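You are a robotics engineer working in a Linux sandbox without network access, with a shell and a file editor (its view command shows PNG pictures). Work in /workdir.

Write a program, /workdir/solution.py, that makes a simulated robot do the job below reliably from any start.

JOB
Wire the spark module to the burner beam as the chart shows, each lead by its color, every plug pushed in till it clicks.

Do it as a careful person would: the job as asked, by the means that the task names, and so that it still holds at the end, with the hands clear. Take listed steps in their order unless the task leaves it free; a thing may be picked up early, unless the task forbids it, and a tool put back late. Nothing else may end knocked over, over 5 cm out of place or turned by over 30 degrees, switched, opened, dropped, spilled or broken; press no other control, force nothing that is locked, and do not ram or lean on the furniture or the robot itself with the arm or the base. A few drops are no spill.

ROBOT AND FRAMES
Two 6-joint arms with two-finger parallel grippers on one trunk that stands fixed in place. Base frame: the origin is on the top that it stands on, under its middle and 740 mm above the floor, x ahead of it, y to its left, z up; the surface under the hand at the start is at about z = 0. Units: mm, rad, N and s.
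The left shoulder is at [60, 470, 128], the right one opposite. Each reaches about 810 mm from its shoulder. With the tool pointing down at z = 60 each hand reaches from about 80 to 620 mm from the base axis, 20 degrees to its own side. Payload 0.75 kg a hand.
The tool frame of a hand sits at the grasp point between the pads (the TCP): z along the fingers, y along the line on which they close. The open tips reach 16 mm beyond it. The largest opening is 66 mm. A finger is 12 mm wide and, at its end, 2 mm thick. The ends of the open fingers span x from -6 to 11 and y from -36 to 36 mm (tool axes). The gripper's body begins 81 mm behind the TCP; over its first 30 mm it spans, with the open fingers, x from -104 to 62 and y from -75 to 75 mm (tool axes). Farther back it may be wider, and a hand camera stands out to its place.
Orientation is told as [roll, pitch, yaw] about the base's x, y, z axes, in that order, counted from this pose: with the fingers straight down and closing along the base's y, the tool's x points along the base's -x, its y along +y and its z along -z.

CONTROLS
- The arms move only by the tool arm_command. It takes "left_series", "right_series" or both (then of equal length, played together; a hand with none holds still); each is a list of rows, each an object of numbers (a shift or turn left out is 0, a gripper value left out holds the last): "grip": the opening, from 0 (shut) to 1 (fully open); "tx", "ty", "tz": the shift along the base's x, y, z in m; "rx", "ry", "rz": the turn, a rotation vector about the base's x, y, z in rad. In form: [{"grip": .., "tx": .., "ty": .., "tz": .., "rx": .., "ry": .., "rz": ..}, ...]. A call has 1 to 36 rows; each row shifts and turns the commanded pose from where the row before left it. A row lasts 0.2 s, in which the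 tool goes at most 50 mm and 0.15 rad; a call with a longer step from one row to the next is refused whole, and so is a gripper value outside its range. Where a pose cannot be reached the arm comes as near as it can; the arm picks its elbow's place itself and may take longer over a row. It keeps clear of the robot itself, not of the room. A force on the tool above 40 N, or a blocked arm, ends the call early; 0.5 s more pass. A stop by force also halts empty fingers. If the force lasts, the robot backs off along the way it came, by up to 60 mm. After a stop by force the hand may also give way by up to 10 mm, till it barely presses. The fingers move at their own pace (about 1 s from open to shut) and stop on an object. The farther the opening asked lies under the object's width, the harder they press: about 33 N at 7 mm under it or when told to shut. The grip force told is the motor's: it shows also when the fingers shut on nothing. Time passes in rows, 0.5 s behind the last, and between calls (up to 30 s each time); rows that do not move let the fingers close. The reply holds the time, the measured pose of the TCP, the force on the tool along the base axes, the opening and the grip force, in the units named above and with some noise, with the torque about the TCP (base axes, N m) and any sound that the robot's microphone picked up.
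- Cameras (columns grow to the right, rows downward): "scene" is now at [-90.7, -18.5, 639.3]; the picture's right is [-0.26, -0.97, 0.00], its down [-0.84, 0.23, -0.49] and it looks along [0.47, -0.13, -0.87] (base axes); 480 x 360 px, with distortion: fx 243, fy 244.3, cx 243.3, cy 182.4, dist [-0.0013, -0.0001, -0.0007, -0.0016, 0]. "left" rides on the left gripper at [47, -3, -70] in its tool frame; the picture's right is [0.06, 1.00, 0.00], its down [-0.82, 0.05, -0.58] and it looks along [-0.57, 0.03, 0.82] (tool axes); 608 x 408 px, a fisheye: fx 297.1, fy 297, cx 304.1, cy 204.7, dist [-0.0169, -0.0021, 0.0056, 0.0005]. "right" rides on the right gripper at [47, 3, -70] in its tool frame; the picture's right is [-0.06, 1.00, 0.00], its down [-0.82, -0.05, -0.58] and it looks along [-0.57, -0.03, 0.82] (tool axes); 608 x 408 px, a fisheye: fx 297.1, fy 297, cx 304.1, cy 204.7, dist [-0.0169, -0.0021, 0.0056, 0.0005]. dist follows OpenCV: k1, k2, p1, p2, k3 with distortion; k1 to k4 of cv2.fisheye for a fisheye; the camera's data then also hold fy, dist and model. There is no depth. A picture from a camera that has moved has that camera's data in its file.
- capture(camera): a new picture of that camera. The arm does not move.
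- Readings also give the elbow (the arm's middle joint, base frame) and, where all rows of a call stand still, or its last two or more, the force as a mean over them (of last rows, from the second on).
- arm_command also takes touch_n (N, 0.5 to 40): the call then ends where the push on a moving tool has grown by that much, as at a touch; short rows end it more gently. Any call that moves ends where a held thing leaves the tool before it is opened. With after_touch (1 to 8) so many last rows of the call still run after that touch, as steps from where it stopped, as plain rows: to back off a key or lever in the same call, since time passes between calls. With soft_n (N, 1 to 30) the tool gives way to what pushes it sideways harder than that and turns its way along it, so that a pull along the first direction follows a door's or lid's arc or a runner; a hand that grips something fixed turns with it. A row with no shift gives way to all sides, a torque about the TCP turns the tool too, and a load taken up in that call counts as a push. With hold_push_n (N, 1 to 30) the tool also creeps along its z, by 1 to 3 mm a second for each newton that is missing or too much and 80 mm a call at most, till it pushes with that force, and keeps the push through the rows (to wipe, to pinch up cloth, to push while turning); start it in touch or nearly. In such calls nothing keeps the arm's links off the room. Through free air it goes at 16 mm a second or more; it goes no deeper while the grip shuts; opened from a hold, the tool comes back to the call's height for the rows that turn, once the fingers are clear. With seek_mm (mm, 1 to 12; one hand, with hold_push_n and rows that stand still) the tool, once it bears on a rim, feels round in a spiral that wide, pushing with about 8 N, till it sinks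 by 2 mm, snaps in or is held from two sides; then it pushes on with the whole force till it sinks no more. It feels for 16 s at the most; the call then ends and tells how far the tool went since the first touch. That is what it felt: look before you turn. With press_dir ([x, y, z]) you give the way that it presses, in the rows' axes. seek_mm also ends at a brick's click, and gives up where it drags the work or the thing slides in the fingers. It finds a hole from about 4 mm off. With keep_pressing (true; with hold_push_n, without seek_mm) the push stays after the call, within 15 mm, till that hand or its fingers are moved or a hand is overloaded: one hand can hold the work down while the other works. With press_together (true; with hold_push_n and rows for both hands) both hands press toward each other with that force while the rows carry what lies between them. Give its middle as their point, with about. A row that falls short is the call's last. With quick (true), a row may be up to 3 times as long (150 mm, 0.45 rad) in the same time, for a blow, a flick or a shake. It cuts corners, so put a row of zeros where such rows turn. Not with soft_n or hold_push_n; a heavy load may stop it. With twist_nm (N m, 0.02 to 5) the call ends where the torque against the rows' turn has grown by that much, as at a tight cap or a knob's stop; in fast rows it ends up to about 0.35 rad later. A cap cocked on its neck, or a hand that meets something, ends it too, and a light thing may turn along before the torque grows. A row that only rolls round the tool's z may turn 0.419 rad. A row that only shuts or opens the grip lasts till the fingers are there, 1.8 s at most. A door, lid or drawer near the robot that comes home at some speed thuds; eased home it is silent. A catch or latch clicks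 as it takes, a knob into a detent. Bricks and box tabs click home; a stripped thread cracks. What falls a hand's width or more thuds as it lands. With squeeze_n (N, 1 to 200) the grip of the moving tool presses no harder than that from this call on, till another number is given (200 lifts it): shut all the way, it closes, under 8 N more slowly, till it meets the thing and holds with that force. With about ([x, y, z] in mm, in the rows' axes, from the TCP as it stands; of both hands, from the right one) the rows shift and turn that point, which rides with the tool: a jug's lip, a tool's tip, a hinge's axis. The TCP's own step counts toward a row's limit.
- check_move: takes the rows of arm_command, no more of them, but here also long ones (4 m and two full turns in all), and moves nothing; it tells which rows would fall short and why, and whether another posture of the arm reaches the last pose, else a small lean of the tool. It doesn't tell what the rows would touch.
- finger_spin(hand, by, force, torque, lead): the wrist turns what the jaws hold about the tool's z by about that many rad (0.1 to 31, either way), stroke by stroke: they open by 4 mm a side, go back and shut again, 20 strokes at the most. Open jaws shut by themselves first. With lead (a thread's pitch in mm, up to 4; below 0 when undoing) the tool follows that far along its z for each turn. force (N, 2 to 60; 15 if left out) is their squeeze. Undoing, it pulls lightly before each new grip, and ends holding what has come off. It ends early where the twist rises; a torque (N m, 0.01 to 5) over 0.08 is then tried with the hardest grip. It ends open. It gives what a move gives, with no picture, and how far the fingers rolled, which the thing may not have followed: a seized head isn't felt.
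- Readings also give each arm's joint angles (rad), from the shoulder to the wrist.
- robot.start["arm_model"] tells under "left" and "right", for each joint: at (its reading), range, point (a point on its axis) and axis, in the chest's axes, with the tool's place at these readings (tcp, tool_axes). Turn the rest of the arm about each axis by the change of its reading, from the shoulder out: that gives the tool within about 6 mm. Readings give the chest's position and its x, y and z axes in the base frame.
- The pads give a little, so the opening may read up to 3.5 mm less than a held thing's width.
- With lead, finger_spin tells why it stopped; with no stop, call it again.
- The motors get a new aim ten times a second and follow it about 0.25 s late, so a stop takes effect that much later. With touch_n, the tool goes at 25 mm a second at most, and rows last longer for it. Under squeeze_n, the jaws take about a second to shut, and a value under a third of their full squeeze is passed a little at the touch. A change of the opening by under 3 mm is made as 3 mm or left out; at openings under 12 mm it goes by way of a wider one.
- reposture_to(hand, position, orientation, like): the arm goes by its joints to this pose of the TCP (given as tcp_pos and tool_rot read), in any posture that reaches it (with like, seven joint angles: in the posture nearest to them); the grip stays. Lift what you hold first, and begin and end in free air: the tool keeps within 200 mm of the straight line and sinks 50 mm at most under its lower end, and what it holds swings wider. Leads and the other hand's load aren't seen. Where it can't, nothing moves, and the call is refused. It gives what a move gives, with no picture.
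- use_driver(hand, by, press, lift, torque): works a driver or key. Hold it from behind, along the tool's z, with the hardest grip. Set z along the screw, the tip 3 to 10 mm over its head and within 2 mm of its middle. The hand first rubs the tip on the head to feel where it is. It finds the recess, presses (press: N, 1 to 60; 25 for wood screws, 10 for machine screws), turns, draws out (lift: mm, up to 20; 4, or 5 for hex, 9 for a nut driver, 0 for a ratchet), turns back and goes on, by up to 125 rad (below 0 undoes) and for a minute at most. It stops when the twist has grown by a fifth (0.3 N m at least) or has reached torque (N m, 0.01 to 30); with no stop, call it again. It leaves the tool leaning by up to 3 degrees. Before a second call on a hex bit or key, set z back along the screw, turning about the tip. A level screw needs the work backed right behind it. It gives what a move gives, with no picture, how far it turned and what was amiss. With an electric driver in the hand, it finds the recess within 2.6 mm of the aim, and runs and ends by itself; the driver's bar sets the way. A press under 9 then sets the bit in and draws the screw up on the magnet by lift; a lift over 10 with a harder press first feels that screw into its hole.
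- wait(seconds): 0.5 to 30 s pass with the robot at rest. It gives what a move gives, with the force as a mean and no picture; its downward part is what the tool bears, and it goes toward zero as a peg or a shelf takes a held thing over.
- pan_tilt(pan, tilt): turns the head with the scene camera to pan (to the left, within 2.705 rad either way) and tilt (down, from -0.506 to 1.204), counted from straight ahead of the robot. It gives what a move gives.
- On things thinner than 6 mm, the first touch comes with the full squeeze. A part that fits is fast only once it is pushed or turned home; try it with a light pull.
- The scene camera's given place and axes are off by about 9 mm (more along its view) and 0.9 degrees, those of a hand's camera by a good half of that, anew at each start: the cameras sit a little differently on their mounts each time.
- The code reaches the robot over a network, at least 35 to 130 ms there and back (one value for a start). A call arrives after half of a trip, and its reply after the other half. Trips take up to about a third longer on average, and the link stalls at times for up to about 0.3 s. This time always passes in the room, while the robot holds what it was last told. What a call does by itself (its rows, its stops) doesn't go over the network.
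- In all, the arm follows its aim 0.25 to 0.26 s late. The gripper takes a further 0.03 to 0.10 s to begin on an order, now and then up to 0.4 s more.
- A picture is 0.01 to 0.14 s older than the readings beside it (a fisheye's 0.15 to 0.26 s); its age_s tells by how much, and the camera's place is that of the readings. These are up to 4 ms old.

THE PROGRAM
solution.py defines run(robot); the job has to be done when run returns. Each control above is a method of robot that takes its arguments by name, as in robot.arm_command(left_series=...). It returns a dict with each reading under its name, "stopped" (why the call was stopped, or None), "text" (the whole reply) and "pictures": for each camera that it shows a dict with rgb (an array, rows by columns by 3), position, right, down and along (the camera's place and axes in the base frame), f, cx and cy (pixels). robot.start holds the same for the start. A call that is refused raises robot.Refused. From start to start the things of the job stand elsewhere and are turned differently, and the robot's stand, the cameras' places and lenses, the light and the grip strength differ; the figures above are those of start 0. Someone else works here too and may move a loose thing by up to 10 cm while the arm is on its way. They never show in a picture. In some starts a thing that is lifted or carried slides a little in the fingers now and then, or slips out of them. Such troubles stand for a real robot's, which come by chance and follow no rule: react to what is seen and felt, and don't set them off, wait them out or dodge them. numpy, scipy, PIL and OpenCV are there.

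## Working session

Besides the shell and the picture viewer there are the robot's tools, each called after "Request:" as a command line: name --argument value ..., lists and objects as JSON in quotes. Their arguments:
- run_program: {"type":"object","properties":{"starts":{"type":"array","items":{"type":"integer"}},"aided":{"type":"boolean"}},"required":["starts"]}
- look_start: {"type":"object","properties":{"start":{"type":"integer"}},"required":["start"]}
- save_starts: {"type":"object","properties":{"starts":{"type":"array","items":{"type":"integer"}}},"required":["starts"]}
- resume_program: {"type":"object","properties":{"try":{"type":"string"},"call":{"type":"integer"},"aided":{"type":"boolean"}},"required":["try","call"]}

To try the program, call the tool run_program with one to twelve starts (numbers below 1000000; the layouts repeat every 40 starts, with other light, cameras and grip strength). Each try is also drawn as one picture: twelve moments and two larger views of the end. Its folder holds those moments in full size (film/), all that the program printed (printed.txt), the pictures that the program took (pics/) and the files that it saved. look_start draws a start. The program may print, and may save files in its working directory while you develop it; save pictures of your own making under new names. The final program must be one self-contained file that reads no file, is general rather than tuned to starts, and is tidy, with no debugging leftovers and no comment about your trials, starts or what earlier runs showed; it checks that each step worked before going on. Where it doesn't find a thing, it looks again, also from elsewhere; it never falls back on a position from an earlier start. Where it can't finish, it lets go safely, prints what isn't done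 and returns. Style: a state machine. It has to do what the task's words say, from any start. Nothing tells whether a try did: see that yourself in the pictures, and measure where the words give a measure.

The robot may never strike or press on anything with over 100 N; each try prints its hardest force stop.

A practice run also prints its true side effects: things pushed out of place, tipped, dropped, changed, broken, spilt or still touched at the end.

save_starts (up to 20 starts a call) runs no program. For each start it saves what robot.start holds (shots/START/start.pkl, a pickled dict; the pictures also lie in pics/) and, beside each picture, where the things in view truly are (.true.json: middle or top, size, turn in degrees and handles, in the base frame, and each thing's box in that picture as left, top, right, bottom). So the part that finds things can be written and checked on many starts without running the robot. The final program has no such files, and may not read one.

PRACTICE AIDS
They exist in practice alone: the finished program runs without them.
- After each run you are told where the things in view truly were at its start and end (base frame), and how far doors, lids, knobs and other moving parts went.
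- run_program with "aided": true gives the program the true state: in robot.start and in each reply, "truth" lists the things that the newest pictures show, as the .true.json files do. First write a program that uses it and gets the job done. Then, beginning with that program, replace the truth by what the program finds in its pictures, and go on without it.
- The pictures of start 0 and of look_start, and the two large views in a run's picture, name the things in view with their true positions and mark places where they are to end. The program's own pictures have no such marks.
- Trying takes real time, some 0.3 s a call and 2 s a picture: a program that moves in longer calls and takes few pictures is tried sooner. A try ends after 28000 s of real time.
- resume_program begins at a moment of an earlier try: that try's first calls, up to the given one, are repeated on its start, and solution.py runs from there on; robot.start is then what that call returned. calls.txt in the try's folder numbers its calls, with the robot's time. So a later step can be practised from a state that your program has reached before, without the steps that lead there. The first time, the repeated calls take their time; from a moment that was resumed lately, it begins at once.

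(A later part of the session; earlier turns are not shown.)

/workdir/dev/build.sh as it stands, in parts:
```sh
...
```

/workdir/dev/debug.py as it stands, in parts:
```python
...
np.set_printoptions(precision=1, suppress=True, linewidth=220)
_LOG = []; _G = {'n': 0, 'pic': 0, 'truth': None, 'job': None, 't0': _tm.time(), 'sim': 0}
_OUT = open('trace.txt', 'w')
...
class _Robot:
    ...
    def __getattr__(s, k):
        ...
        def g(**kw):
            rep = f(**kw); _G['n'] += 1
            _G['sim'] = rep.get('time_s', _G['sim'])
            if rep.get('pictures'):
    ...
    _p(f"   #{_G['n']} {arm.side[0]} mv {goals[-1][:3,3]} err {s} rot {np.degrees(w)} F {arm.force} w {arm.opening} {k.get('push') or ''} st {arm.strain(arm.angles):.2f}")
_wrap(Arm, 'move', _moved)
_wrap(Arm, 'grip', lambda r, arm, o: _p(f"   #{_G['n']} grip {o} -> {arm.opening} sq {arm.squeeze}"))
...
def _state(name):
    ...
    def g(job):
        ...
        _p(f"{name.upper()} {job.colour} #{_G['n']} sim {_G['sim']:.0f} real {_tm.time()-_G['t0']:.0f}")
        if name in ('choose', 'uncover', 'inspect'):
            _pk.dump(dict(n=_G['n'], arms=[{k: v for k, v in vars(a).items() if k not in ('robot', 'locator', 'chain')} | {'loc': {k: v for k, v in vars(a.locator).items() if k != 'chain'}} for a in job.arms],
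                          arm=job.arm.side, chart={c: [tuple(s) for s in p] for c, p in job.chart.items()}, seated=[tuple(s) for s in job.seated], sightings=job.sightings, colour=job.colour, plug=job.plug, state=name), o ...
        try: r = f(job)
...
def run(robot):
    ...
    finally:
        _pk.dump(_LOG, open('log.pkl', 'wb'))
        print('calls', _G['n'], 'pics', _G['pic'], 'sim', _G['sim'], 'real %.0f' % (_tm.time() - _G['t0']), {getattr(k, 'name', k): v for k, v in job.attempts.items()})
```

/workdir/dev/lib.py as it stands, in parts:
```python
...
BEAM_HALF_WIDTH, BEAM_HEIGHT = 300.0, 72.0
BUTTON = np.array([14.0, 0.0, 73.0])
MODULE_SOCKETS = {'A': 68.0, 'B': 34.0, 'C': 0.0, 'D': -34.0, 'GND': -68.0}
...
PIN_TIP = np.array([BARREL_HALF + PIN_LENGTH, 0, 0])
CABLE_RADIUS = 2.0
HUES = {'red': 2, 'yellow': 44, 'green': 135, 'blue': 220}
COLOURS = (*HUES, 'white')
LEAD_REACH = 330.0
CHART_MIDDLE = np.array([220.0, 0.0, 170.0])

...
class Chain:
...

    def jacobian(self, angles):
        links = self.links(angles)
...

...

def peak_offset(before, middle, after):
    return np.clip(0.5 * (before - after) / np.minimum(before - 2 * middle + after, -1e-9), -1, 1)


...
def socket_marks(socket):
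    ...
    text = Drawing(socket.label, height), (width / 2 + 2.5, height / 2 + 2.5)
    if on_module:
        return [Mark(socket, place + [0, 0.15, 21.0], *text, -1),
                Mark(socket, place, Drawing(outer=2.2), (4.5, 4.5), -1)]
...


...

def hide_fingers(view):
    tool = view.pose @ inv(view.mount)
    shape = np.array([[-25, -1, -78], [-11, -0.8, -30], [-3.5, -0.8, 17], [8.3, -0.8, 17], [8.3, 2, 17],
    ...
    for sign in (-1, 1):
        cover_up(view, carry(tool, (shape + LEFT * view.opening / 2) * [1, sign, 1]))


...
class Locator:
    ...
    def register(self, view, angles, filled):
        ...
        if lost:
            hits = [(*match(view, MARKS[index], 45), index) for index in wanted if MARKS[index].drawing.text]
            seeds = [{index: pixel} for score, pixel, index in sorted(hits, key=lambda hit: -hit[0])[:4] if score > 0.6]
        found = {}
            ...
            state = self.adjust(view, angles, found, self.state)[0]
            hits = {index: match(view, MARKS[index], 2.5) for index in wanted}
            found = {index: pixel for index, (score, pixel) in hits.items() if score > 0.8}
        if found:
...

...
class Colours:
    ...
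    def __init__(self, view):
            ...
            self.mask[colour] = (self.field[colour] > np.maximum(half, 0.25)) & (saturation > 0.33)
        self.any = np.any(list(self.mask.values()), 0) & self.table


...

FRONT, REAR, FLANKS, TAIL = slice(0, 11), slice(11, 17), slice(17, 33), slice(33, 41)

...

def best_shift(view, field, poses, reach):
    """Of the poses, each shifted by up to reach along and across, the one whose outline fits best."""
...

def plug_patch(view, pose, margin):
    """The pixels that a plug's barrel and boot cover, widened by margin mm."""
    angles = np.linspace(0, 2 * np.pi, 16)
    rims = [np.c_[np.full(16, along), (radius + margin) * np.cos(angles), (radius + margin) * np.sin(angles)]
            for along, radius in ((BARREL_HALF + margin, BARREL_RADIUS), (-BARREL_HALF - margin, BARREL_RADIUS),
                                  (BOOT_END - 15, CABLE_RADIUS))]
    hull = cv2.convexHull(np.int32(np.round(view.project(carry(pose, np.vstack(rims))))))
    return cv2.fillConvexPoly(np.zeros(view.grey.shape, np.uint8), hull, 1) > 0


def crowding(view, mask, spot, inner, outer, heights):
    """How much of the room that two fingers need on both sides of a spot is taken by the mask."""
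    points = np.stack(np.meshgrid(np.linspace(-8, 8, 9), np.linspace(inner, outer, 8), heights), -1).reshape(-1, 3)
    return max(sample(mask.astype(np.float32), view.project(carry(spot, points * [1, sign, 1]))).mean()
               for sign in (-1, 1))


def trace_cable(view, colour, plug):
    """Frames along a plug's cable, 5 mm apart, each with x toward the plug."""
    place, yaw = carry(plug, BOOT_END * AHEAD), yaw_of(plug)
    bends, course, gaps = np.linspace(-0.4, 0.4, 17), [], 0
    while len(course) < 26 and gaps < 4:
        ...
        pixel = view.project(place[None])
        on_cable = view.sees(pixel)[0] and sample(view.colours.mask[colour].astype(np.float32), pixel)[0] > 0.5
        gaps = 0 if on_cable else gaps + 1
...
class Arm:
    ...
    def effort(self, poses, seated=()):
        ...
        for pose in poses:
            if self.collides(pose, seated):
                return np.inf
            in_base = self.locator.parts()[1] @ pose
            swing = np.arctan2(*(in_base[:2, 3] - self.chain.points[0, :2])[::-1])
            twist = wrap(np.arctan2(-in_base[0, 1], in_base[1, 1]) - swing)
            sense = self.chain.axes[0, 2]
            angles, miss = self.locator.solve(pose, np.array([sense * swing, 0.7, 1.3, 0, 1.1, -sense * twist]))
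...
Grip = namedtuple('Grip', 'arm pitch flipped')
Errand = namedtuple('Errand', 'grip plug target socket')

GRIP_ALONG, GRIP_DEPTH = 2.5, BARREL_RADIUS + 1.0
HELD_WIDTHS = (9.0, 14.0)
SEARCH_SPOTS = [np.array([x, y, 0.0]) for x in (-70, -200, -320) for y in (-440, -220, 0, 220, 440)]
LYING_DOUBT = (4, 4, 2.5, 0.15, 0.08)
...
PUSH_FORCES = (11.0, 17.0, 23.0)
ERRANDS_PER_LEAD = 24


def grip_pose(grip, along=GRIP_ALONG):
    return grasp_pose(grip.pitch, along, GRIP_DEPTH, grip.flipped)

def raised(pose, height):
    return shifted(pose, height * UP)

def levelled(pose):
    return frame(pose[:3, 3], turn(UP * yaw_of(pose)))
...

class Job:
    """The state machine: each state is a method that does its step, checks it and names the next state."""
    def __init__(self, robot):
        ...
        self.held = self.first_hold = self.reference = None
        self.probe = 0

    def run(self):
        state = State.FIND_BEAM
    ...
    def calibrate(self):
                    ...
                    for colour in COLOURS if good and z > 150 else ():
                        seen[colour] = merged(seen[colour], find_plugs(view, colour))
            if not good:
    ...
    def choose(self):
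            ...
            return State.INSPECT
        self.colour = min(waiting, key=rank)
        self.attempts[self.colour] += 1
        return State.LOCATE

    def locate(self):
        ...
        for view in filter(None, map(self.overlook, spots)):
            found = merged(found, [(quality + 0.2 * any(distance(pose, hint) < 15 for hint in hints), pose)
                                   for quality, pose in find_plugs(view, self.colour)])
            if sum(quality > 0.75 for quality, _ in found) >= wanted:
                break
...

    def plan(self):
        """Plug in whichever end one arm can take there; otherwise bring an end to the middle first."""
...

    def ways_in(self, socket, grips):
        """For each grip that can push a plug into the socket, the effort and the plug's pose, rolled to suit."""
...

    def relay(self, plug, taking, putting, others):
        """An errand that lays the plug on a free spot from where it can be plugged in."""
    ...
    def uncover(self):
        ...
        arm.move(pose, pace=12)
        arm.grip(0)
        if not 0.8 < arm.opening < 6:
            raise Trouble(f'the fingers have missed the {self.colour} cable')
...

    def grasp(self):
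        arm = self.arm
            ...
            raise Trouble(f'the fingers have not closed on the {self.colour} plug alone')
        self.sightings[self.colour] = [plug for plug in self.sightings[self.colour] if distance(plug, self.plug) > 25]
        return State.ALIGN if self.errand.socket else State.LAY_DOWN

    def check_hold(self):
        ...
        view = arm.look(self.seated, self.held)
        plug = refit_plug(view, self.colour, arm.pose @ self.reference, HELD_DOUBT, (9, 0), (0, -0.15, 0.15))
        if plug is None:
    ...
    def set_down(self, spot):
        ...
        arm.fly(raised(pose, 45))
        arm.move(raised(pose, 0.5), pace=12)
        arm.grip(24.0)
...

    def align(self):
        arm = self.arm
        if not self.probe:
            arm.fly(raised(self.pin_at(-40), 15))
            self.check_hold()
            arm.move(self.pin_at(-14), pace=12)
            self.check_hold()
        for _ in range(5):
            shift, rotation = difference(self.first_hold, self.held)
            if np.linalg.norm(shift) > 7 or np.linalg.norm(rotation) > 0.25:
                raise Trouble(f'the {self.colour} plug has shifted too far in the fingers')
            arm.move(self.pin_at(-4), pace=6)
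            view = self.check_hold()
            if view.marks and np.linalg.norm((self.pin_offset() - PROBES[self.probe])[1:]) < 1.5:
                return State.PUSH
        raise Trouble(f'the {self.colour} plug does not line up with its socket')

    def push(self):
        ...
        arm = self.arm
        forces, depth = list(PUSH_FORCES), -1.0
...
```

View /workdir/v/a.png

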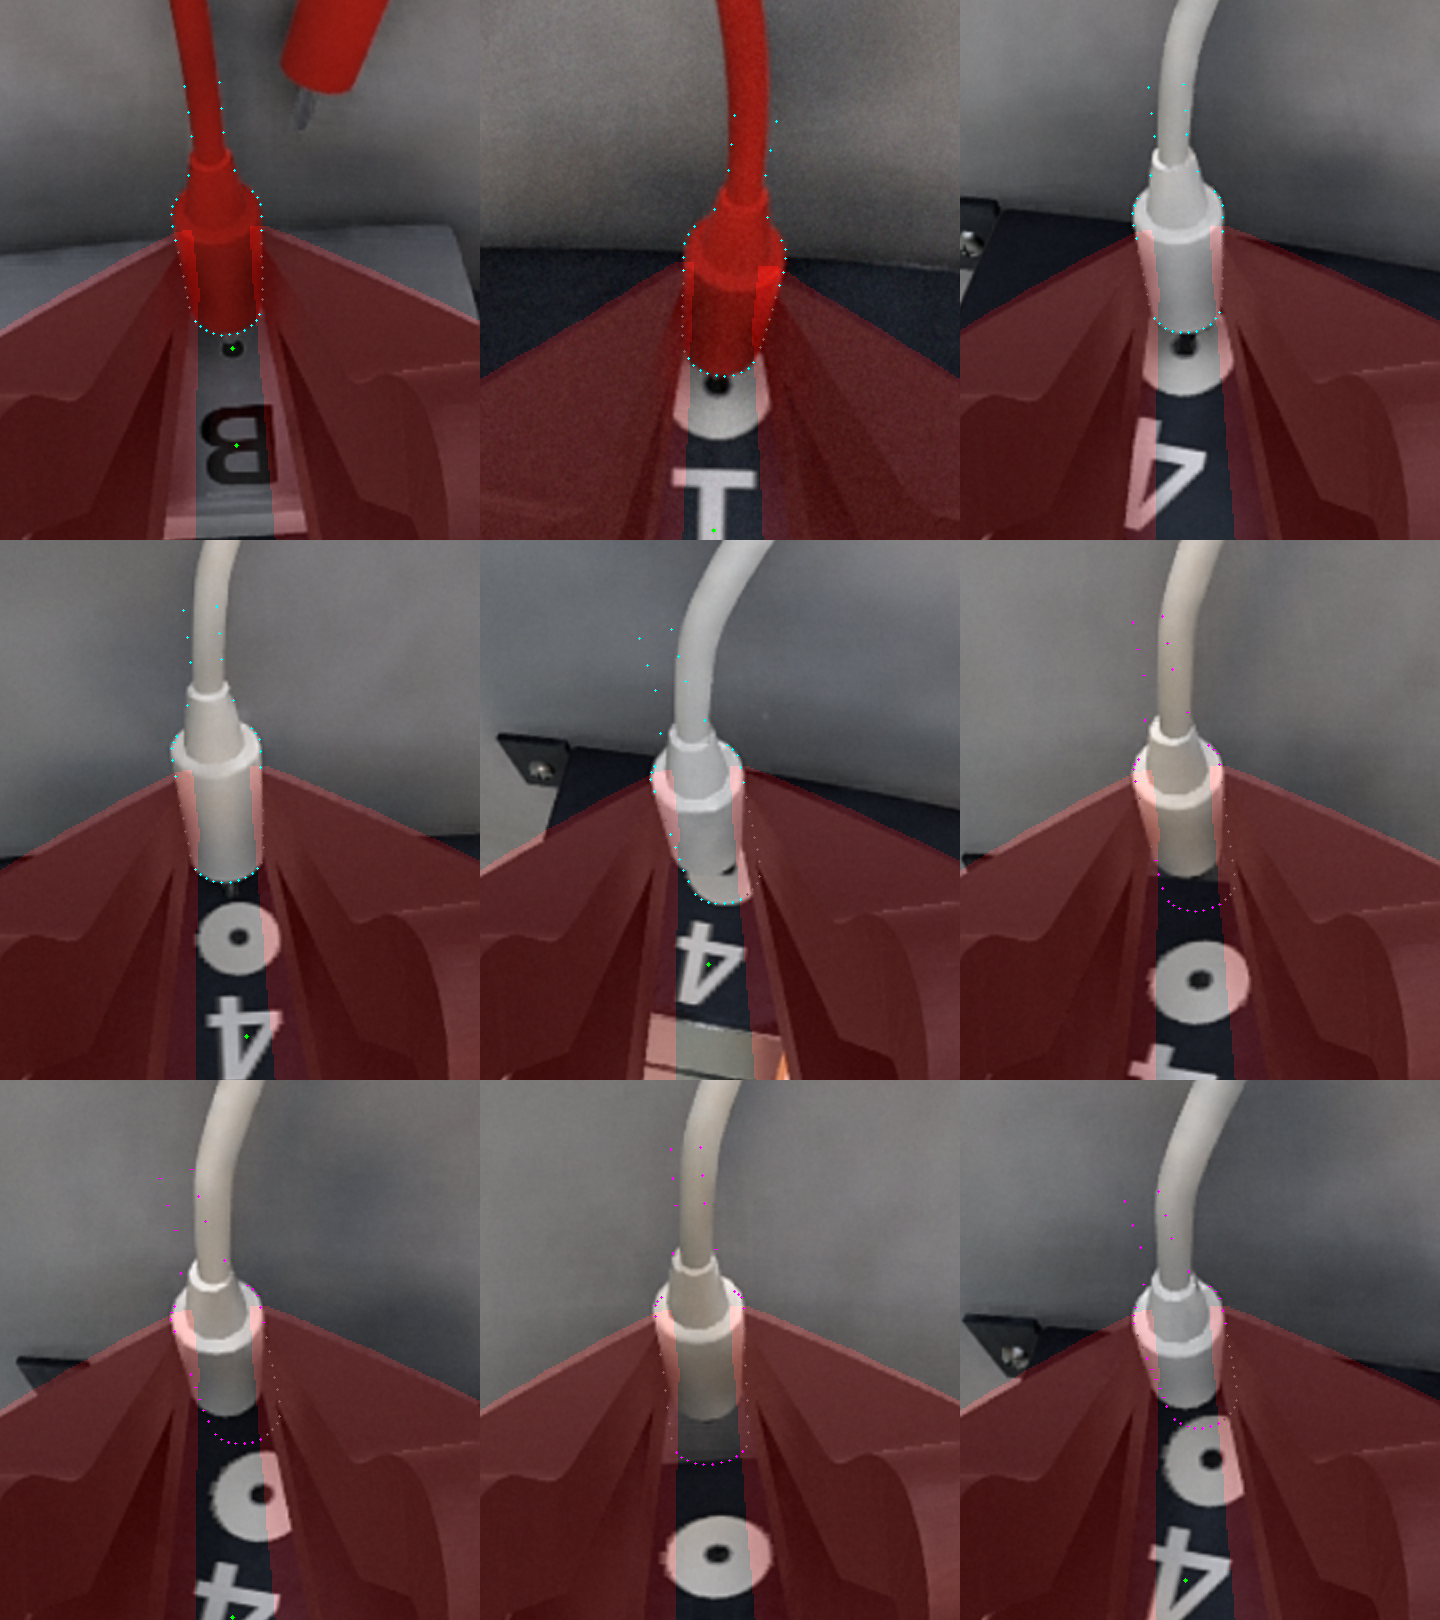

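```bash
cd /workdir; python - <<'E'
def edit(path, *pairs):
    s=open(path).read()
    for a,b in pairs:
        assert s.count(a)==1,(path,a,s.count(a))
        s=s.replace(a,b)
    open(path,'w').write(s)
def between(path,a,b,new):
    s=open(path).read();i=s.index(a);j=s.index(b,i);open(path,'w').write(s[:i]+new+s[j:])
open('dev/ed.py','w').write('''def edit(path, *pairs):
    path='/workdir/src/'+[f for f in __import__('os').listdir('/workdir/src') if f.startswith(path)][0]
    s=open(path).read()
    for a,b in pairs:
        assert s.count(a)==1,(path,a,s.count(a))
        s=s.replace(a,b)
    open(path,'w').write(s)
def between(path,a,b,new):
    path='/workdir/src/'+[f for f in __import__('os').listdir('/workdir/src') if f.startswith(path)][0]
    s=open(path).read();i=s.index(a);j=s.index(b,i);open(path,'w').write(s[:i]+new+s[j:])
''')
E
cd dev; python - <<'E'
from ed import *
edit('p0',("CABLE_RADIUS = 2.0\n","CABLE_RADIUS, PIN_RADIUS = 2.0, 2.0\n"),("LEAD_REACH = 330.0","LEAD_REACH = 340.0"),
 ("BUTTON = np.array","RING_RADIUS, HOLE_RADIUS = 11.8, 2.2\nBUTTON = np.array"))
between('p2',"    if on_module:\n","\n\nSTAR",'''    hole = Drawing(outer=HOLE_RADIUS), (4.5, 4.5), -1
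    if on_module:
        return [Mark(socket, place + [0, 0.15, 21.0], *text, -1), Mark(socket, place, *hole)]
    return [Mark(socket, place + [0, 0.3, 27.5 if len(socket.label) > 1 else 28.2], *text, 1),
            Mark(socket, place + [0, 0, 0.5], Drawing(outer=RING_RADIUS, inner=HOLE_RADIUS), (14.5, 14.5), 1),
            Mark(socket, place + [0, 0, 0.5], *hole)]
''')
edit('p2',("def hide_fingers(view):","def hide_fingers(view, gap):"),("(shape + LEFT * view.opening / 2)","(shape + LEFT * gap / 2)"))
edit('p4',("        hide_fingers(view)\n","        hide_fingers(view, self.opening + 3.2 * (held is not None))\n"),
("""            if self.collides(pose, seated):
                return np.inf
            in_base = self.locator.parts()[1] @ pose
""","""            in_base = self.locator.parts()[1] @ pose
            if self.chain.stretch(in_base) > 0.985 or self.collides(pose, seated):
                return np.inf
"""))
edit('p1',("    def jacobian(self, angles):","""    def stretch(self, pose):
        \"\"\"How far the wrist is from the shoulder in that pose, as a share of the arm's length.\"\"\"
        shoulder, elbow, wrist = self.points[[1, 2, 4]]
        length = np.linalg.norm(elbow - shoulder) + np.linalg.norm(wrist - elbow)
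        return np.linalg.norm(carry(pose @ inv(self.tool), wrist) - shoulder) / length

    def jacobian(self, angles):"""))
edit('p3',("""        self.any = np.any(list(self.mask.values()), 0) & self.table
""","""        self.rings = np.zeros(hue.shape, np.uint8)
        circle = (RING_RADIUS + 2) * np.array([np.cos(angle) * LEFT + np.sin(angle) * UP for angle in np.arange(0, 6.2, 0.3)])
        for socket in SOCKETS:
            if socket.part == 'beam' and (socket.place - view.eye) @ view.pose[:3, 2] > 20:
                cv2.fillPoly(self.rings, [np.int32(np.round(view.project(socket.place + circle)))], 1)
        for colour in RING_COLOURS:
            self.mask[colour] &= self.rings == 0
        self.any = np.any(list(self.mask.values()), 0) & self.table

    def foreign(self, colour):
        return np.any([mask for other, mask in self.mask.items() if other != colour], 0) & ~self.mask[colour]

    def vague(self, colour):
        \"\"\"Where a socket's ring could be mistaken for a plug of this colour.\"\"\"
        return self.rings * (colour in RING_COLOURS) > 0
"""))
edit('p0',("COLOURS = (*HUES, 'white')\n","COLOURS = (*HUES, 'white')\nRING_COLOURS = ('white', 'yellow')\n"))
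edit('p1',("def peak_offset(","def hits(mask, pixels):\n    return sample(mask.view(np.uint8), np.round(pixels)) > 0\n\n\ndef peak_offset("))
edit('p2',("hits = [(*match","matches = [(*match"),("in sorted(hits, key=lambda hit: -hit[0])[:4] if score > 0.6]","in sorted(matches, key=lambda hit: -hit[0])[:4]\n                     if score > 0.6]"),
 ("hits = {index: match(","matches = {index: match("),("in hits.items()","in matches.items()"))
between('p3',"def best_shift(","def plug_patch(",'''def best_shift(view, colour, poses, reach):
    """Of the poses, each shifted by up to reach along and across, the one whose outline fits best."""
    field, vague = view.colours.field[colour], view.colours.vague(colour)
    shifts = np.mgrid[-reach[0]:reach[0] + 0.1:1.5, -reach[1]:reach[1] + 0.1:1.5, 0:1].reshape(3, -1).T
    options = []
    for pose in poses:
        pixels, normals, _ = plug_contour(view, pose)
        pixels = pixels + (view.project(carry(pose, shifts)) - view.project(pose[:3, 3]))[:, None]
        gap = max(1.5, 1.3 / view.grain(pose[:3, 3])) * normals
        falls = np.clip(sample(field, pixels - gap) - sample(field, pixels + gap), -0.2, 0.7)
        scores = np.where(hits(vague, pixels), 0.15, falls).mean(1)
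        options.append((scores.max(), pose @ frame(shifts[scores.argmax()])))
    return max(options, key=lambda option: option[0])[1]


def fit_plug(view, colour, expected, start, spread):
    """Fit a plug's pose to the edges of its colour; spread holds the doubts about the expected pose.

    Returns the pose and, for each outline point, whether it is in view and whether an edge bears it out.
    """
    def posed(state):
        return expected @ frame(state[:3], turn(UP * state[3]) @ turn(LEFT * state[4]))

    step = inv(expected) @ start
    inset = -0.12 if colour == 'white' else -0.35
    state = np.r_[step[:3, 3], yaw_of(step), -step[2, 0], 0]
    grain = view.grain(start[:3, 3])
    foreign, vague = view.colours.foreign(colour), view.colours.vague(colour)
    for reach in (2.0, 1.2, 0.8):
        sided = carry(inv(posed(state)), view.eye)[0]
        pixels, normals, shown = plug_contour(view, posed(state))
        edges, falls = find_edges(view.colours.field[colour], pixels, normals, max(1.5, round(reach / grain)))
        shown &= ~(hits(foreign, pixels - max(1.5, 0.8 / grain) * normals) | hits(vague, pixels) | hits(vague, edges))
        weights = shown * np.clip(falls / 0.15 - 0.3, 0, 1) / 0.3
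        weights[TAIL] *= min(0.3 * grain, 1)

        def misses(state):
            outline = view.project(plug_outline(posed(state), view.eye, sided)[0])
            return ((outline - edges) * normals).sum(1) + inset + state[5]

        state = estimate(np.zeros(6), np.diag([*spread, 0.08]) ** 2, lambda s: misses(s) * weights, state, 3)[0]
    return posed(state), shown, shown & (np.abs(misses(state)) < max(0.9, 0.6 / grain)) & (falls > 0.07)


def agreement(view, colour, fit, least):
    """How well a fit's outline and inside agree with the picture, if at least so many points should show."""
    pose, shown, borne = fit
    middle = view.project(pose[:3, 3])
    inside = middle + (plug_contour(view, pose)[0][BARREL] - middle) * np.array([0.3, 0.7])[:, None, None]
    clear = ~hits(view.colours.foreign(colour) | view.colours.vague(colour), inside)
    filling = hits(view.colours.mask[colour], inside)[clear].sum() / max(clear.sum(), 0.5 * clear.size)
    return borne[BARREL].sum() / max(shown[BARREL].sum(), least) * min(filling / 0.9, 1)


def find_plugs(view, colour):
    """The plugs of one colour that lie on the table in this view, as (quality, pose), the best first."""
    colours = view.colours
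    mask = cv2.morphologyEx((colours.mask[colour] & colours.table).astype(np.uint8), cv2.MORPH_CLOSE, np.ones((2, 2)))
    crossed = cv2.dilate(colours.foreign(colour).astype(np.uint8), np.ones((3, 3)))
    mask |= cv2.morphologyEx(mask, cv2.MORPH_CLOSE, np.ones((9, 9))) & crossed
    grain = view.grain(colours.ground)
    thickness = cv2.distanceTransform(mask, cv2.DIST_L2, 5) * grain * (grain < 1.9)
    for plug in view.seated:
        thickness[plug_patch(view, plug, 1.5)] = 0
    plugs = []
    for _ in range(10):
        pixel = np.unravel_index(thickness.argmax(), thickness.shape)
        if thickness[pixel] < 3.6:
            break
        place = view.on_level(pixel[::-1], BARREL_RADIUS)
        start = best_shift(view, colour, [lying(place, yaw) for yaw in np.radians(np.arange(0, 360, 10))], (12, 3))
        pose, _, borne = fit = fit_plug(view, colour, start, start, (4, 4, 2.5, 0.2, 0.08))
        quality = agreement(view, colour, fit, 26)
        thickness[np.linalg.norm(colours.ground - colours.ground[pixel], axis=-1) < 7] = 0
        if quality > 0.4 and borne[FRONT].mean() > 0.15:
            plugs.append((quality + 0.2 * borne[TAIL].mean(), pose))
            cv2.fillConvexPoly(thickness, cv2.convexHull(np.int32(plug_contour(view, pose)[0][BARREL])), 0)
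    return merged(plugs, 11)


def merged(plugs, apart):
    """Of the (quality, pose) pairs that are not so far apart, only the best; the best first."""
    kept = []
    for quality, pose in sorted(plugs, key=lambda pair: -pair[0]):
        if all(distance(pose, other) > apart for _, other in kept):
            kept.append((quality, pose))
    return kept


def refit_plug(view, colour, expected, spread, reach, rises=(0,)):
    """Find a plug again close to where it is expected; None if the picture does not bear it out."""
    fit = fit_plug(view, colour, expected, expected, spread)
    quality = agreement(view, colour, fit, 9)
    if quality < 0.85:
        for rise in rises:
            start = best_shift(view, colour, [expected @ frame(axes=turn(LEFT * rise))], reach)
            other = fit_plug(view, colour, expected, start, spread)
            if agreement(view, colour, other, 9) > quality + 0.05:
                fit, quality = other, agreement(view, colour, other, 9)
    return fit[0] if quality > 0.5 else None


''')
edit('p3',("FRONT, REAR, FLANKS, TAIL = slice(0, 11), slice(11, 17), slice(17, 33), slice(33, 41)","FRONT, BARREL, TAIL = slice(0, 11), slice(0, 33), slice(33, 41)"))
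between('p3',"def plug_patch(","def trace_cable(",'''def plug_patch(view, pose, margin):
    """The pixels that a plug covers with its pin and the start of its cable, widened by margin mm."""
    def rim(along, radius):
        angles = np.linspace(0, 2 * np.pi, 16)
        return np.c_[np.full(16, along), (radius + margin) * np.cos(angles), (radius + margin) * np.sin(angles)]

    patch = np.zeros(view.grey.shape, np.uint8)
    for rims in ([rim(BARREL_HALF + margin, BARREL_RADIUS), rim(-BARREL_HALF - margin, BARREL_RADIUS),
                  rim(BOOT_END - 15, CABLE_RADIUS)], [rim(BARREL_HALF, PIN_RADIUS), rim(PIN_TIP[0], PIN_RADIUS)]):
        hull = cv2.convexHull(np.int32(np.round(view.project(carry(pose, np.vstack(rims))))))
        cv2.fillConvexPoly(patch, hull, 1)
    return patch > 0


def share_of(view, mask, pose, lengthwise, sideways, heights):
    """The share of a box in the pose's frame, given by its ranges, whose picture lies in the mask."""
    points = np.stack(np.meshgrid(np.linspace(*lengthwise, 13), np.linspace(*sideways, 13), heights), -1)
    return hits(mask, view.project(carry(pose, points))).mean()


''')
edit('p3',("view.sees(pixel)[0] and sample(view.colours.mask[colour].astype(np.float32), pixel)[0] > 0.5","view.sees(pixel)[0] and hits(view.colours.mask[colour], pixel)[0]"))

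between('p5',"def levelled(","class Job:",'''def levelled(pose, most=0.0):
    """The pose without roll, and with its rise held to the most that is given."""
    rise = np.clip(np.arcsin(pose[2, 0]), -most, most)
    return frame(pose[:3, 3], turn(UP * yaw_of(pose)) @ turn(-LEFT * rise))


''')
edit('p5',("merged(seen[colour], find_plugs(view, colour))","merged(seen[colour] + find_plugs(view, colour), 22)"),
("""            found = merged(found, [(quality + 0.2 * any(distance(pose, hint) < 15 for hint in hints), pose)
                                   for quality, pose in find_plugs(view, self.colour)])
""","""            found = merged(found + [(quality + 0.2 * any(distance(pose, hint) < 15 for hint in hints), pose)
                                    for quality, pose in find_plugs(view, self.colour)], 22)
"""),("BARREL_RADIUS + 1.0","BARREL_RADIUS - 0.7"),
("        self.probe = 0\n\n    def run","        self.probe = self.fumbles = 0\n\n    def run"),
("Errand = namedtuple","End = namedtuple('End', 'plug socket other side')\nErrand = namedtuple"))
between('p5',"    def plan(self):","    def ways_in(",'''    def ends(self):
        """The lead's loose ends with their sockets, so paired and ordered that its cable does not cross itself."""
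        plugs = [levelled(plug) for plug in self.sightings[self.colour]]
        sockets = sorted(self.chart[self.colour], key=lambda socket: -socket.place[1])
        if len(plugs) == 1:
            socket = min(self.open_sockets(self.colour), key=lambda socket: distance(plugs[0], home(socket)))
            other = sockets[socket == sockets[0]]
            return [End(plugs[0], socket, home(other), np.sign(socket.place[1] - other.place[1]))]
        forward = plugs[0][:3, 0] + plugs[1][:3, 0] + 0.5 * AHEAD
        left, right = sorted(plugs, key=lambda plug: -np.cross(forward, plug[:3, 3])[2])
        ends = [End(left, sockets[0], right, 1), End(right, sockets[1], left, -1)]
        return sorted(ends, key=lambda end: end.side * (end.other[1, 3] - end.socket.place[1]))

    def plan(self):
        """Plug the next end in if one arm can take it there; otherwise lay it where the other arm can."""
        ends = self.ends()
        end = ends[self.fumbles // 4 % len(ends)]
        grips = [Grip(arm, pitch, flipped) for arm in self.arms for pitch, flipped in STANCES]
        taking, putting = self.efforts(end.plug, grips), self.ways_in(end.socket, grips)
        self.plug = end.plug
        if not taking or self.fumbles % 4 == 2:
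            return State.UNCOVER
        direct = [(taking[grip] + cost, Errand(grip, end.plug, target, end.socket))
                  for grip, (cost, target) in putting.items() if grip in taking]
        self.errand = cheapest(direct or self.relays(end, taking, putting), 'spot to hand the plug over')
        return State.REACH

''')
edit('p5',("SEARCH_SPOTS =","STANCES = [(pitch, False) for pitch in (0, 0.3, 0.4, 0.5, 0.6, 0.7)] + [(0, True), (0.3, True)]\nSEARCH_SPOTS ="),
("def raised(pose",'''def cheapest(options, what):
    """The choice out of (cost, choice) pairs that costs least."""
    cost, choice = min(options, key=lambda option: option[0], default=(np.inf, None))
    if cost == np.inf:
        raise Trouble(f'there is no {what}')
    return choice


def raised(pose'''))
between('p5',"    def relay(self","    def grasp(self):",'''    def relays(self, end, taking, putting):
        """Errands that lay the plug on a free spot from where it can be plugged in, with their costs."""
        middle = self.arm.station(0, 0, 0)[1, 3]
        view = self.overlook(np.array([-200, middle + np.clip(end.plug[1, 3] - middle, -60, 60), 0]))
        if view is None:
            return []
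        taken = view.colours.foreign(self.colour) | ~view.colours.table | (view.open == 0)
        bulk = carry(end.other, -150 * AHEAD)

        def awkwardness(spot):
            away = spot[:3, 3] - bulk
            return (8 * share_of(view, taken, spot, (-30, 25), (-20, 20), [2])
                    + 4 * share_of(view, taken, spot, (-60, 45), (-45, 45), [2])
                    + distance(spot, end.plug) / 300 + 0.3 * abs(yaw_of(spot))
                    + 0.4 * abs(wrap(yaw_of(spot) - np.arctan2(away[1], away[0])))
                    + max(70 - end.side * (spot[1, 3] - end.other[1, 3]), 0) / 70)

        spots = [lying((x, middle + y), yaw) for x in range(-290, -60, 20) for y in range(-200, 201, 20)
                 for yaw in (0, 0.6, -0.6, 1.3, -1.3)]
        putters = sorted(putting, key=lambda grip: putting[grip][0])[:3]
        takers = sorted(taking, key=taking.get)[:3]
        options = []
        for cost, spot in sorted(((awkwardness(spot), spot) for spot in spots), key=lambda option: option[0]):
            if distance(spot, end.other) < LEAD_REACH and len(options) < 60:
                onward = self.efforts(spot, putters)
                laying = onward and self.efforts(spot, takers)
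                options += [(cost + 1.5 * min(onward.values()) + taking[grip] + effort, Errand(grip, end.plug, spot, None))
                            for grip, effort in laying.items()]
        return options

    # ------------------------------------------------------------ picking up and laying down

    def uncover(self):
        """Draw a plug out by its own cable from under whatever keeps the fingers off it."""
        self.fumbles += 1
        view = self.overlook(carry(self.plug, -40 * AHEAD), 130.0)
        plug = view and refit_plug(view, self.colour, self.plug, LYING_DOUBT, (9, 9))
        if plug is None:
            raise Trouble(f'the {self.colour} plug is not to be made out')
        foreign = view.colours.foreign(self.colour)
        taken = foreign | ~view.colours.table | (view.open == 0)
        holds = [(arm.effort([spot @ CABLE_GRASP], self.seated) + step / 15 + 0.2 * (arm is not self.arm)
                  + 20 * share_of(view, foreign, spot, (-10, 10), (-15, 15), [0]), (arm, spot))
                 for step, spot in enumerate(trace_cable(view, self.colour, plug)) if spot is not None and step
                 for arm in self.arms]
        arm, spot = cheapest(holds, f'hold on the {self.colour} cable')
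        pose = spot @ CABLE_GRASP
        shifts = [-length * heading(yaw_of(plug) + aside) for length in (50, 75, 100) for aside in np.linspace(-1.2, 1.2, 7)]
        shift = cheapest([(arm.effort([shifted(pose, shift)], self.seated) + np.linalg.norm(shift) / 300
                           + 10 * share_of(view, taken, shifted(plug, shift), (-25, 25), (-22, 22), [-4]), shift)
                          for shift in shifts], f'room for the {self.colour} plug')
        self.use(arm)
        arm.fly(raised(pose, 40), opening=24.0)
        arm.move(pose, pace=12)
        arm.grip(0)
        if not 0.8 < arm.opening < 6:
            raise Trouble(f'the fingers have missed the {self.colour} cable')
        drawn = shifted(pose, 6 * UP - 35 * plug[:3, 0])
        arm.move(drawn, raised(shifted(pose, 0.8 * shift), 25), raised(shifted(pose, shift), 3), pace=12)
        arm.grip(24.0)
        arm.move(raised(arm.pose, 60))
        self.note_move(plug, shifted(plug, shift))
        return State.CHOOSE

    def note_move(self, old, new=None):
        kept = [plug for plug in self.sightings[self.colour] if distance(plug, old) > 25]
        self.sightings[self.colour] = kept + [new] * (new is not None)

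    def reach(self):
        """Bring the open fingers down round the plug, looking again at each step."""
        grip, plug = self.errand.grip, self.errand.plug
        arm = grip.arm
        self.fumbles += 1
        self.use(arm)
        arm.fly(raised(plug @ grip_pose(grip), 55), opening=44.0)
        view = arm.look(self.seated)
        near = [pose for _, pose in find_plugs(view, self.colour)
                if distance(pose, plug) < 25 and abs(wrap(yaw_of(pose) - yaw_of(plug))) < 0.5]
        self.plug = near[0] if near else refit_plug(view, self.colour, plug, LYING_DOUBT, (9, 9))
        if self.plug is None:
            raise Trouble(f'the {self.colour} plug is no longer where it was')
        places = self.finger_places(view)
        if not places:
            return State.UNCOVER
        along, opening = places[(self.fumbles - 1) % 2 % len(places)]
        grasp = grip_pose(grip, along)
        for height in (17, 0, 6, 0, 6, 0):
            arm.move(raised(levelled(self.plug, 0.25) @ grasp, height), pace=12, opening=opening)
            plug = refit_plug(arm.look(self.seated), self.colour, self.plug, LYING_DOUBT, (6, 6))
            if plug is None:
                raise Trouble(f'the {self.colour} plug is not to be made out between the fingers')
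            self.plug = plug
            miss = difference(grasp, inv(levelled(plug, 0.25)) @ arm.pose)[0]
            if not height and -4 < miss[0] < 2 and abs(miss[1]) < opening / 2 - 7.5 and miss[2] < 2.5:
                return State.GRASP
        raise Trouble(f'the fingers do not get down round the {self.colour} plug')

    def finger_places(self, view):
        """Where along the barrel no cable lies over it, the least crowded first, each with an opening."""
        plug = levelled(self.plug, 0.25)
        clutter = view.colours.any & ~plug_patch(view, self.plug, 1.5)
        places = []
        for along in (GRIP_ALONG, -1.5, -5.5):
            pads = along - 6, along + 8
            if share_of(view, view.colours.foreign(self.colour), plug, pads, (-4, 4), [5]) < 0.15:
                cost, opening = min((sum(share_of(view, clutter, plug, pads, (7 * side, (opening / 2 + 4) * side), [-4, 2])
                                         for side in (1, -1)) + (27 - opening) / 150, opening) for opening in (27.0, 21.0))
                places.append((cost + (GRIP_ALONG - along) / 80, along, opening))
        return [place[1:] for place in sorted(places)]

''')
edit('p5',("""        self.sightings[self.colour] = [plug for plug in self.sightings[self.colour] if distance(plug, self.plug) > 25]
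""","""        self.fumbles = 0
        self.note_move(self.plug)
"""),("        arm.grip(0)\n        if not self.holding():","        if arm.force[2] > 13:\n            arm.move(raised(arm.pose, 0.3))\n        arm.grip(0)\n        if not self.holding():"),
("        arm.move(raised(pose, 0.5), pace=12)","        arm.move(raised(pose, 1.5), pace=12)"),
("(0, -0.15, 0.15))","(0, -0.2, 0.2))"),
("def raised(pose","def raised(pose"))
between('p5',"    def align(self):","    def push(self):",'''    def align(self):
        """Bring the pin up to its hole; the last stretch always runs forward, so that friction acts alike."""
        arm = self.arm
        if not self.probe:
            arm.fly(raised(self.pin_at(-40), 6))
            self.check_hold()
        guided = self.probe
        for depth in (-14, -4, -4, -14, -4, -4)[bool(self.probe):]:
            shift, rotation = difference(self.first_hold, self.held)
            if np.linalg.norm(shift) > 7 or np.linalg.norm(rotation) > 0.25:
                raise Trouble(f'the {self.colour} plug has shifted too far in the fingers')
            run_up = [self.pin_at(depth - 7)] * int(self.pin_offset()[0] > depth - 4)
            arm.move(*run_up, self.pin_at(depth), pace=8)
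            guided = self.check_hold().marks or guided
            if guided and depth > -5 and np.linalg.norm((self.pin_offset() - PROBES[self.probe])[1:]) < 1.6:
                return State.PUSH
        raise Trouble(f'the {self.colour} plug does not line up with its socket')

''')
edit('p5',("""                view = self.check_hold()
                depth = self.pin_offset()[0]
                forces.pop(0)
""","""                if depth < 7 or len(forces) < len(PUSH_FORCES):
                    view = self.check_hold()
                    depth = self.pin_offset()[0]
                forces.pop(0)
"""),("if step and depth < before + 0.7:","if step and depth < before + (0.7 if depth < 7 else 1.5):"),
("        forces, depth = list(PUSH_FORCES), -1.0\n","        forces, depth, eye = list(PUSH_FORCES), -1.0, (arm.pose @ arm.locator.mount)[:3, 3]\n"),
("                    view = self.check_hold()","                    self.check_hold()"),("PIN_TIP) - view.eye)","PIN_TIP) - eye)"))
edit('p5',("def grip_pose(grip","CABLE_GRASP = grasp_pose(0.2, 0, CABLE_RADIUS)\n\n\ndef grip_pose(grip"),("ERRANDS_PER_LEAD = 24\n\n\n","ERRANDS_PER_LEAD = 24\n"),
("        self.colour = min(waiting, key=rank)\n","        colour = min(waiting, key=rank)\n        if colour != self.colour:\n            self.colour, self.fumbles = colour, 0\n"))
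s=open('debug.py').read()
s=s.replace("_wrap(Arm, 'move', _moved)","""_MOV = []
_move0 = Arm.move
def _move(arm, *goals, **k):
    d = dict(side=arm.side, start=arm.angles, lag=arm.lag.copy(), way0=arm.way.copy(), aim0=arm.aim, path=arm.route(goals, k.get('pace', 42.0)), k=k, state=_G.get('state'), work=arm.locator.parts()[1], w=arm.opening)
    _move0(arm, *goals, **k)
    d.update(n=_G['n'], end=arm.angles, way=arm.way.copy(), aim=arm.aim, force=arm.force, torque=_G['rep'][arm.side + '_wrist_torque']); _MOV.append(d); _moved(None, arm, *goals, **k)
Arm.move = _move""").replace("_G['n'] += 1\n","_G['n'] += 1; _G['rep'] = rep\n").replace("        _pk.dump(_LOG, open('log.pkl', 'wb'))","        _pk.dump(_LOG, open('log.pkl', 'wb')); _pk.dump((_MOV, {k: v for k, v in robot.start.items() if k != 'pictures'}), open('moves.pkl', 'wb'))")
s=s.replace("""        if name in ('choose', 'uncover', 'inspect'):
            _pk.dump(dict(""","""        if name in ('choose', 'uncover', 'inspect'):
            _SNAP[_G['n'], name] = _pk.dumps(dict(""").replace(""", state=name), open(f"snap_{_G['n']}_{name}.pkl", 'wb'))""",", state=name))").replace("_LOG = [];","_LOG = []; _SNAP = {};").replace("_pk.dump(_LOG, open('log.pkl', 'wb'));","_pk.dump(_LOG, open('log.pkl', 'wb')); _pk.dump(_SNAP, open('snaps.pkl', 'wb'));")
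open('debug.py','w').write(s)
s=open('see.py').read().replace("hide_fingers(v);","hide_fingers(v,v.opening+3.2*(d['held'] is not None));");open('see.py','w').write(s)
s=open('t1.py').read().replace("hide_fingers(v)","hide_fingers(v,v.opening)");open('t1.py','w').write(s)
E
./build.sh dev/debug.py; cat > replay.py <<'E'
"""replay.py RUN a-b: redo the logged fits with the present library"""
from see import *
L=load(sys.argv[1]);ks=[]
for p in sys.argv[2].split(','): ks+=list(range(int(p.split('-')[0]),int(p.split('-')[-1])+1))
def ps(T): return 'NONE' if T is None else f"{T[:3,3]} y{np.degrees(yaw_of(T)):.1f} r{np.degrees(np.arcsin(T[2,0])):.1f}"
ims=[]
for k in ks:
    if k not in L: continue
    d=L[k];v=view(d);F=[];show=len(sys.argv)>3
    tr=' '.join(f"T{t['centre']} y{t['yaw']+90:.0f} r{t['tilt']-90:.0f}" for t in (d['truth'] or []) if t['name']==f"{d['colour']} plug")
    for c,e,r,a in d['fits']:
        if e is None: continue
        n=refit_plug(v,c,e,*a);F.append((c,e,n,a))
        if show or (n is None) or (r is None) or distance(n,r)>0.7 or np.abs(n[:3,0]-r[:3,0]).max()>.04: print(k,d['state'],c,'old',ps(r),'new',ps(n),tr);show=True
    if d['state'] in('locate',) or any(e is None for c,e,r,a in d['fits']) and d['colour']:
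        f=find_plugs(v,d['colour']);old=[(a,r) for c,e,r,a in d['fits'] if e is None];F+=[(d['colour'],None,T,q) for q,T in f]
        if show or len(f)!=len(old) or any(abs(q-o[0])>.15 for (q,T),o in zip(f,old)): print(k,d['state'],'old',[f'{q:.2f} '+ps(T) for q,T in old],'new',[f'{q:.2f} '+ps(T) for q,T in f],tr);show=True
    if show: ims.append((k,draw(d,0.87,F,v)[:226]))
if ims: mont([i for k,i in ims[:18]],3,'../v/a.png',lab=[k for k,i in ims])
E
python replay.py 12 18-215 2>&1 | cut -c1-260
```

```text
64 push white old NONE new [  15.7 -255.4   32.2] y-1.1 r-2.5 T[427.0, -100.0, 32.0] y0 r0 T[455.0, -355.0, 32.0] y0 r-1
71 align white old NONE new [   2.2 -254.3   31.6] y-0.1 r-2.8 T[427.0, -100.0, 32.0] y0 r0 T[441.0, -354.0, 32.0] y0 r0
76 align white old [ -32.5 -253.4   46.9] y12.4 r24.1 new [ -34.  -255.2   44.3] y-1.5 r-2.0 T[427.0, -100.0, 32.0] y0 r0 T[405.0, -355.0, 45.0] y1 r1
77 align white old NONE new NONE T[427.0, -100.0, 32.0] y0 r0 T[428.0, -353.0, 29.0] y-15 r-23
82 align white old [ -34.7 -254.1   47.7] y12.4 r16.3 new [ -35.4 -256.2   45.4] y-1.2 r-0.9 T[427.0, -100.0, 32.0] y0 r0 T[404.0, -356.0, 45.0] y1 r1
83 align white old NONE new NONE T[427.0, -100.0, 32.0] y0 r0 T[429.0, -357.0, 28.0] y-14 r-14
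88 align white old [ -33.3 -254.1   50.7] y0.4 r30.5 new [ -33.1 -254.4   46.1] y-1.4 r0.1 T[427.0, -100.0, 32.0] y0 r0 T[406.0, -354.0, 46.0] y0 r0
89 align white old NONE new NONE T[427.0, -100.0, 32.0] y0 r0 T[428.0, -354.0, 26.0] y-15 r-30
94 align white old [ -34.9 -254.6   47.8] y9.0 r9.5 new [ -35.3 -256.5   46.3] y-1.8 r-1.4 T[427.0, -100.0, 32.0] y0 r0 T[403.0, -356.0, 46.0] y0 r-1
95 align white old NONE new [ -10.2 -255.3   30.3] y-9.0 r-9.7 T[427.0, -100.0, 32.0] y0 r0 T[429.0, -356.0, 29.0] y-11 r-10
101 locate old ['1.10 [-113.7  146.1    7.5] y3.6 r-7.1', '0.68 [-52.7 119.1   5.9] y-9.8 r-3.0'] new ['1.10 [-113.9  146.3    8.2] y2.7 r-11.8', '1.08 [-52.5 119.    5.7] y-10.1 r-5.1'] T[325.0, 47.0, 9.0] y-3 r-14 T[386.0, 19.0, 7.0] y-8 r0
122 reach yellow old [-181.8 -210.8    6.3] y-23.8 r-5.9 new [-183.2 -210.2    6.4] y-23.3 r-0.1 T[293.0, -268.0, 7.0] y-35 r-1 T[256.0, -311.0, 7.0] y-23 r0
140 align yellow old [ -9.1 163.4  31.3] y-0.0 r-0.1 new [ -8.9 163.5  31.6] y0.3 r2.3 T[431.0, 64.0, 31.0] y0 r1 T[427.0, -32.0, 32.0] y0 r1
166 reach old ['1.05 [-179.3  159.9    7.7] y42.4 r-3.3'] new ['1.08 [-130.5  153.8    8.9] y1.5 r-10.2', '1.05 [-179.4  159.8    7.8] y42.4 r-3.7'] T[309.0, 54.0, 8.0] y1 r-10 T[261.0, 61.0, 7.0] y42 r0
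173 locate old ['1.17 [-136.1  152.2    6.7] y-12.1 r-2.0', '1.15 [-186.2  181.9    4.4] y49.3 r-6.5'] new ['1.14 [-136.2  152.2    6.9] y-12.0 r-3.1', '1.12 [-186.5  181.7    5.6] y48.9 r-11.2', '0.47 [-193.4  171.     6.9] y-119.8 r13.2'] T[304.0, 52.0, 7.0]
187 locate old [] new ['0.77 [-132.7   34.3    8.4] y81.8 r2.6'] T[303.0, -63.0, 15.0] y261 r-2 T[427.0, -168.0, 32.0] y0 r0
189 locate old [] new ['0.66 [-134.7   36.2   12.2] y79.9 r-5.8'] T[303.0, -63.0, 15.0] y261 r-2 T[427.0, -168.0, 32.0] y0 r0
190 locate old [] new ['0.62 [-130.5   27.6    5.8] y92.1 r14.5'] T[303.0, -63.0, 15.0] y261 r-2 T[427.0, -168.0, 32.0] y0 r0
191 locate old [] new ['0.62 [-135.    31.6    9.6] y79.2 r-1.7'] T[303.0, -63.0, 15.0] y261 r-2 T[427.0, -168.0, 32.0] y0 r0
192 locate old ['0.85 [-125.7   41.2    4. ] y79.2 r-3.5'] new ['1.08 [-125.4   41.3    3.7] y76.6 r-6.1'] T[303.0, -63.0, 15.0] y261 r-2 T[427.0, -168.0, 32.0] y0 r0
194 locate old [] new ['0.82 [-134.6   35.6   12.6] y79.0 r-6.4', '0.51 [-124.4  -97.4    6.2] y-153.2 r-5.5'] T[303.0, -63.0, 15.0] y261 r-2 T[427.0, -168.0, 32.0] y0 r0
195 locate old [] new ['0.60 [-134.7   36.1   12.4] y80.4 r-4.4'] T[303.0, -63.0, 15.0] y261 r-2 T[427.0, -168.0, 32.0] y0 r0
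196 locate old [] new ['0.73 [-132.2   36.4    9.4] y80.5 r-1.1'] T[303.0, -63.0, 15.0] y261 r-2 T[427.0, -168.0, 32.0] y0 r0
197 locate old [] new ['0.59 [-135.    32.4   10.2] y80.0 r1.0'] T[303.0, -63.0, 15.0] y261 r-2 T[427.0, -168.0, 32.0] y0 r0
198 locate old [] new ['0.77 [-130.2   21.5    2.1] y98.9 r21.6'] T[303.0, -63.0, 15.0] y261 r-2 T[427.0, -168.0, 32.0] y0 r0
199 locate old ['0.84 [-125.5   40.8    5.2] y79.1 r-3.7'] new ['1.04 [-124.8   41.1    4.5] y76.3 r-6.4'] T[303.0, -63.0, 15.0] y261 r-2 T[427.0, -168.0, 32.0] y0 r0
201 locate old [] new ['0.82 [-134.7   35.5   13.1] y78.9 r-7.4'] T[303.0, -63.0, 15.0] y261 r-2 T[427.0, -168.0, 32.0] y0 r0
202 locate old [] new ['0.69 [-134.8   36.    13.6] y79.8 r-2.3'] T[303.0, -63.0, 15.0] y261 r-2 T[427.0, -168.0, 32.0] y0 r0
203 locate old [] new ['0.69 [-131.2   36.9    7.3] y81.9 r1.7'] T[303.0, -63.0, 15.0] y261 r-2 T[427.0, -168.0, 32.0] y0 r0
204 locate old [] new ['0.59 [-134.9   32.5   10.7] y79.5 r2.5'] T[303.0, -63.0, 15.0] y261 r-2 T[427.0, -168.0, 32.0] y0 r0
206 locate old ['0.78 [-124.4   41.2    4.4] y75.7 r-6.6'] new ['1.01 [-124.6   41.2    4.5] y71.9 r-10.7'] T[303.0, -63.0, 15.0] y261 r-2 T[427.0, -168.0, 32.0] y0 r0
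208 locate old [] new ['0.84 [-134.4   35.6   12.1] y78.9 r-7.1', '0.52 [-125.6  -98.7    5.1] y-152.1 r-7.1'] T[303.0, -63.0, 15.0] y261 r-2 T[427.0, -168.0, 32.0] y0 r0
209 locate old [] new ['0.63 [-134.7   36.2   12.1] y80.1 r-4.1'] T[303.0, -63.0, 15.0] y261 r-2 T[427.0, -168.0, 32.0] y0 r0
210 locate old [] new ['0.63 [-131.2   37.1    7.8] y80.0 r-1.1'] T[303.0, -63.0, 15.0] y261 r-2 T[427.0, -168.0, 32.0] y0 r0
211 locate old [] new ['0.64 [-135.    33.3   11.1] y79.4 r0.7'] T[303.0, -63.0, 15.0] y261 r-2 T[427.0, -168.0, 32.0] y0 r0
212 locate old ['0.52 [-131.5   12.5    0.3] y95.4 r15.2'] new ['0.77 [-130.1   12.4   -1.6] y101.9 r23.3', '0.59 [-129.6   25.9    2.3] y91.0 r13.7'] T[303.0, -63.0, 15.0] y261 r-2 T[427.0, -168.0, 32.0] y0 r0
213 locate old ['0.84 [-125.4   40.5    5.1] y78.2 r-3.9'] new ['1.04 [-125.3   40.4    5. ] y74.4 r-7.5'] T[303.0, -63.0, 15.0] y261 r-2 T[427.0, -168.0, 32.0] y0 r0
215 locate old [] new ['0.78 [-134.4   35.6   11.9] y78.9 r-6.6'] T[303.0, -63.0, 15.0] y261 r-2 T[427.0, -168.0, 32.0] y0 r0
```

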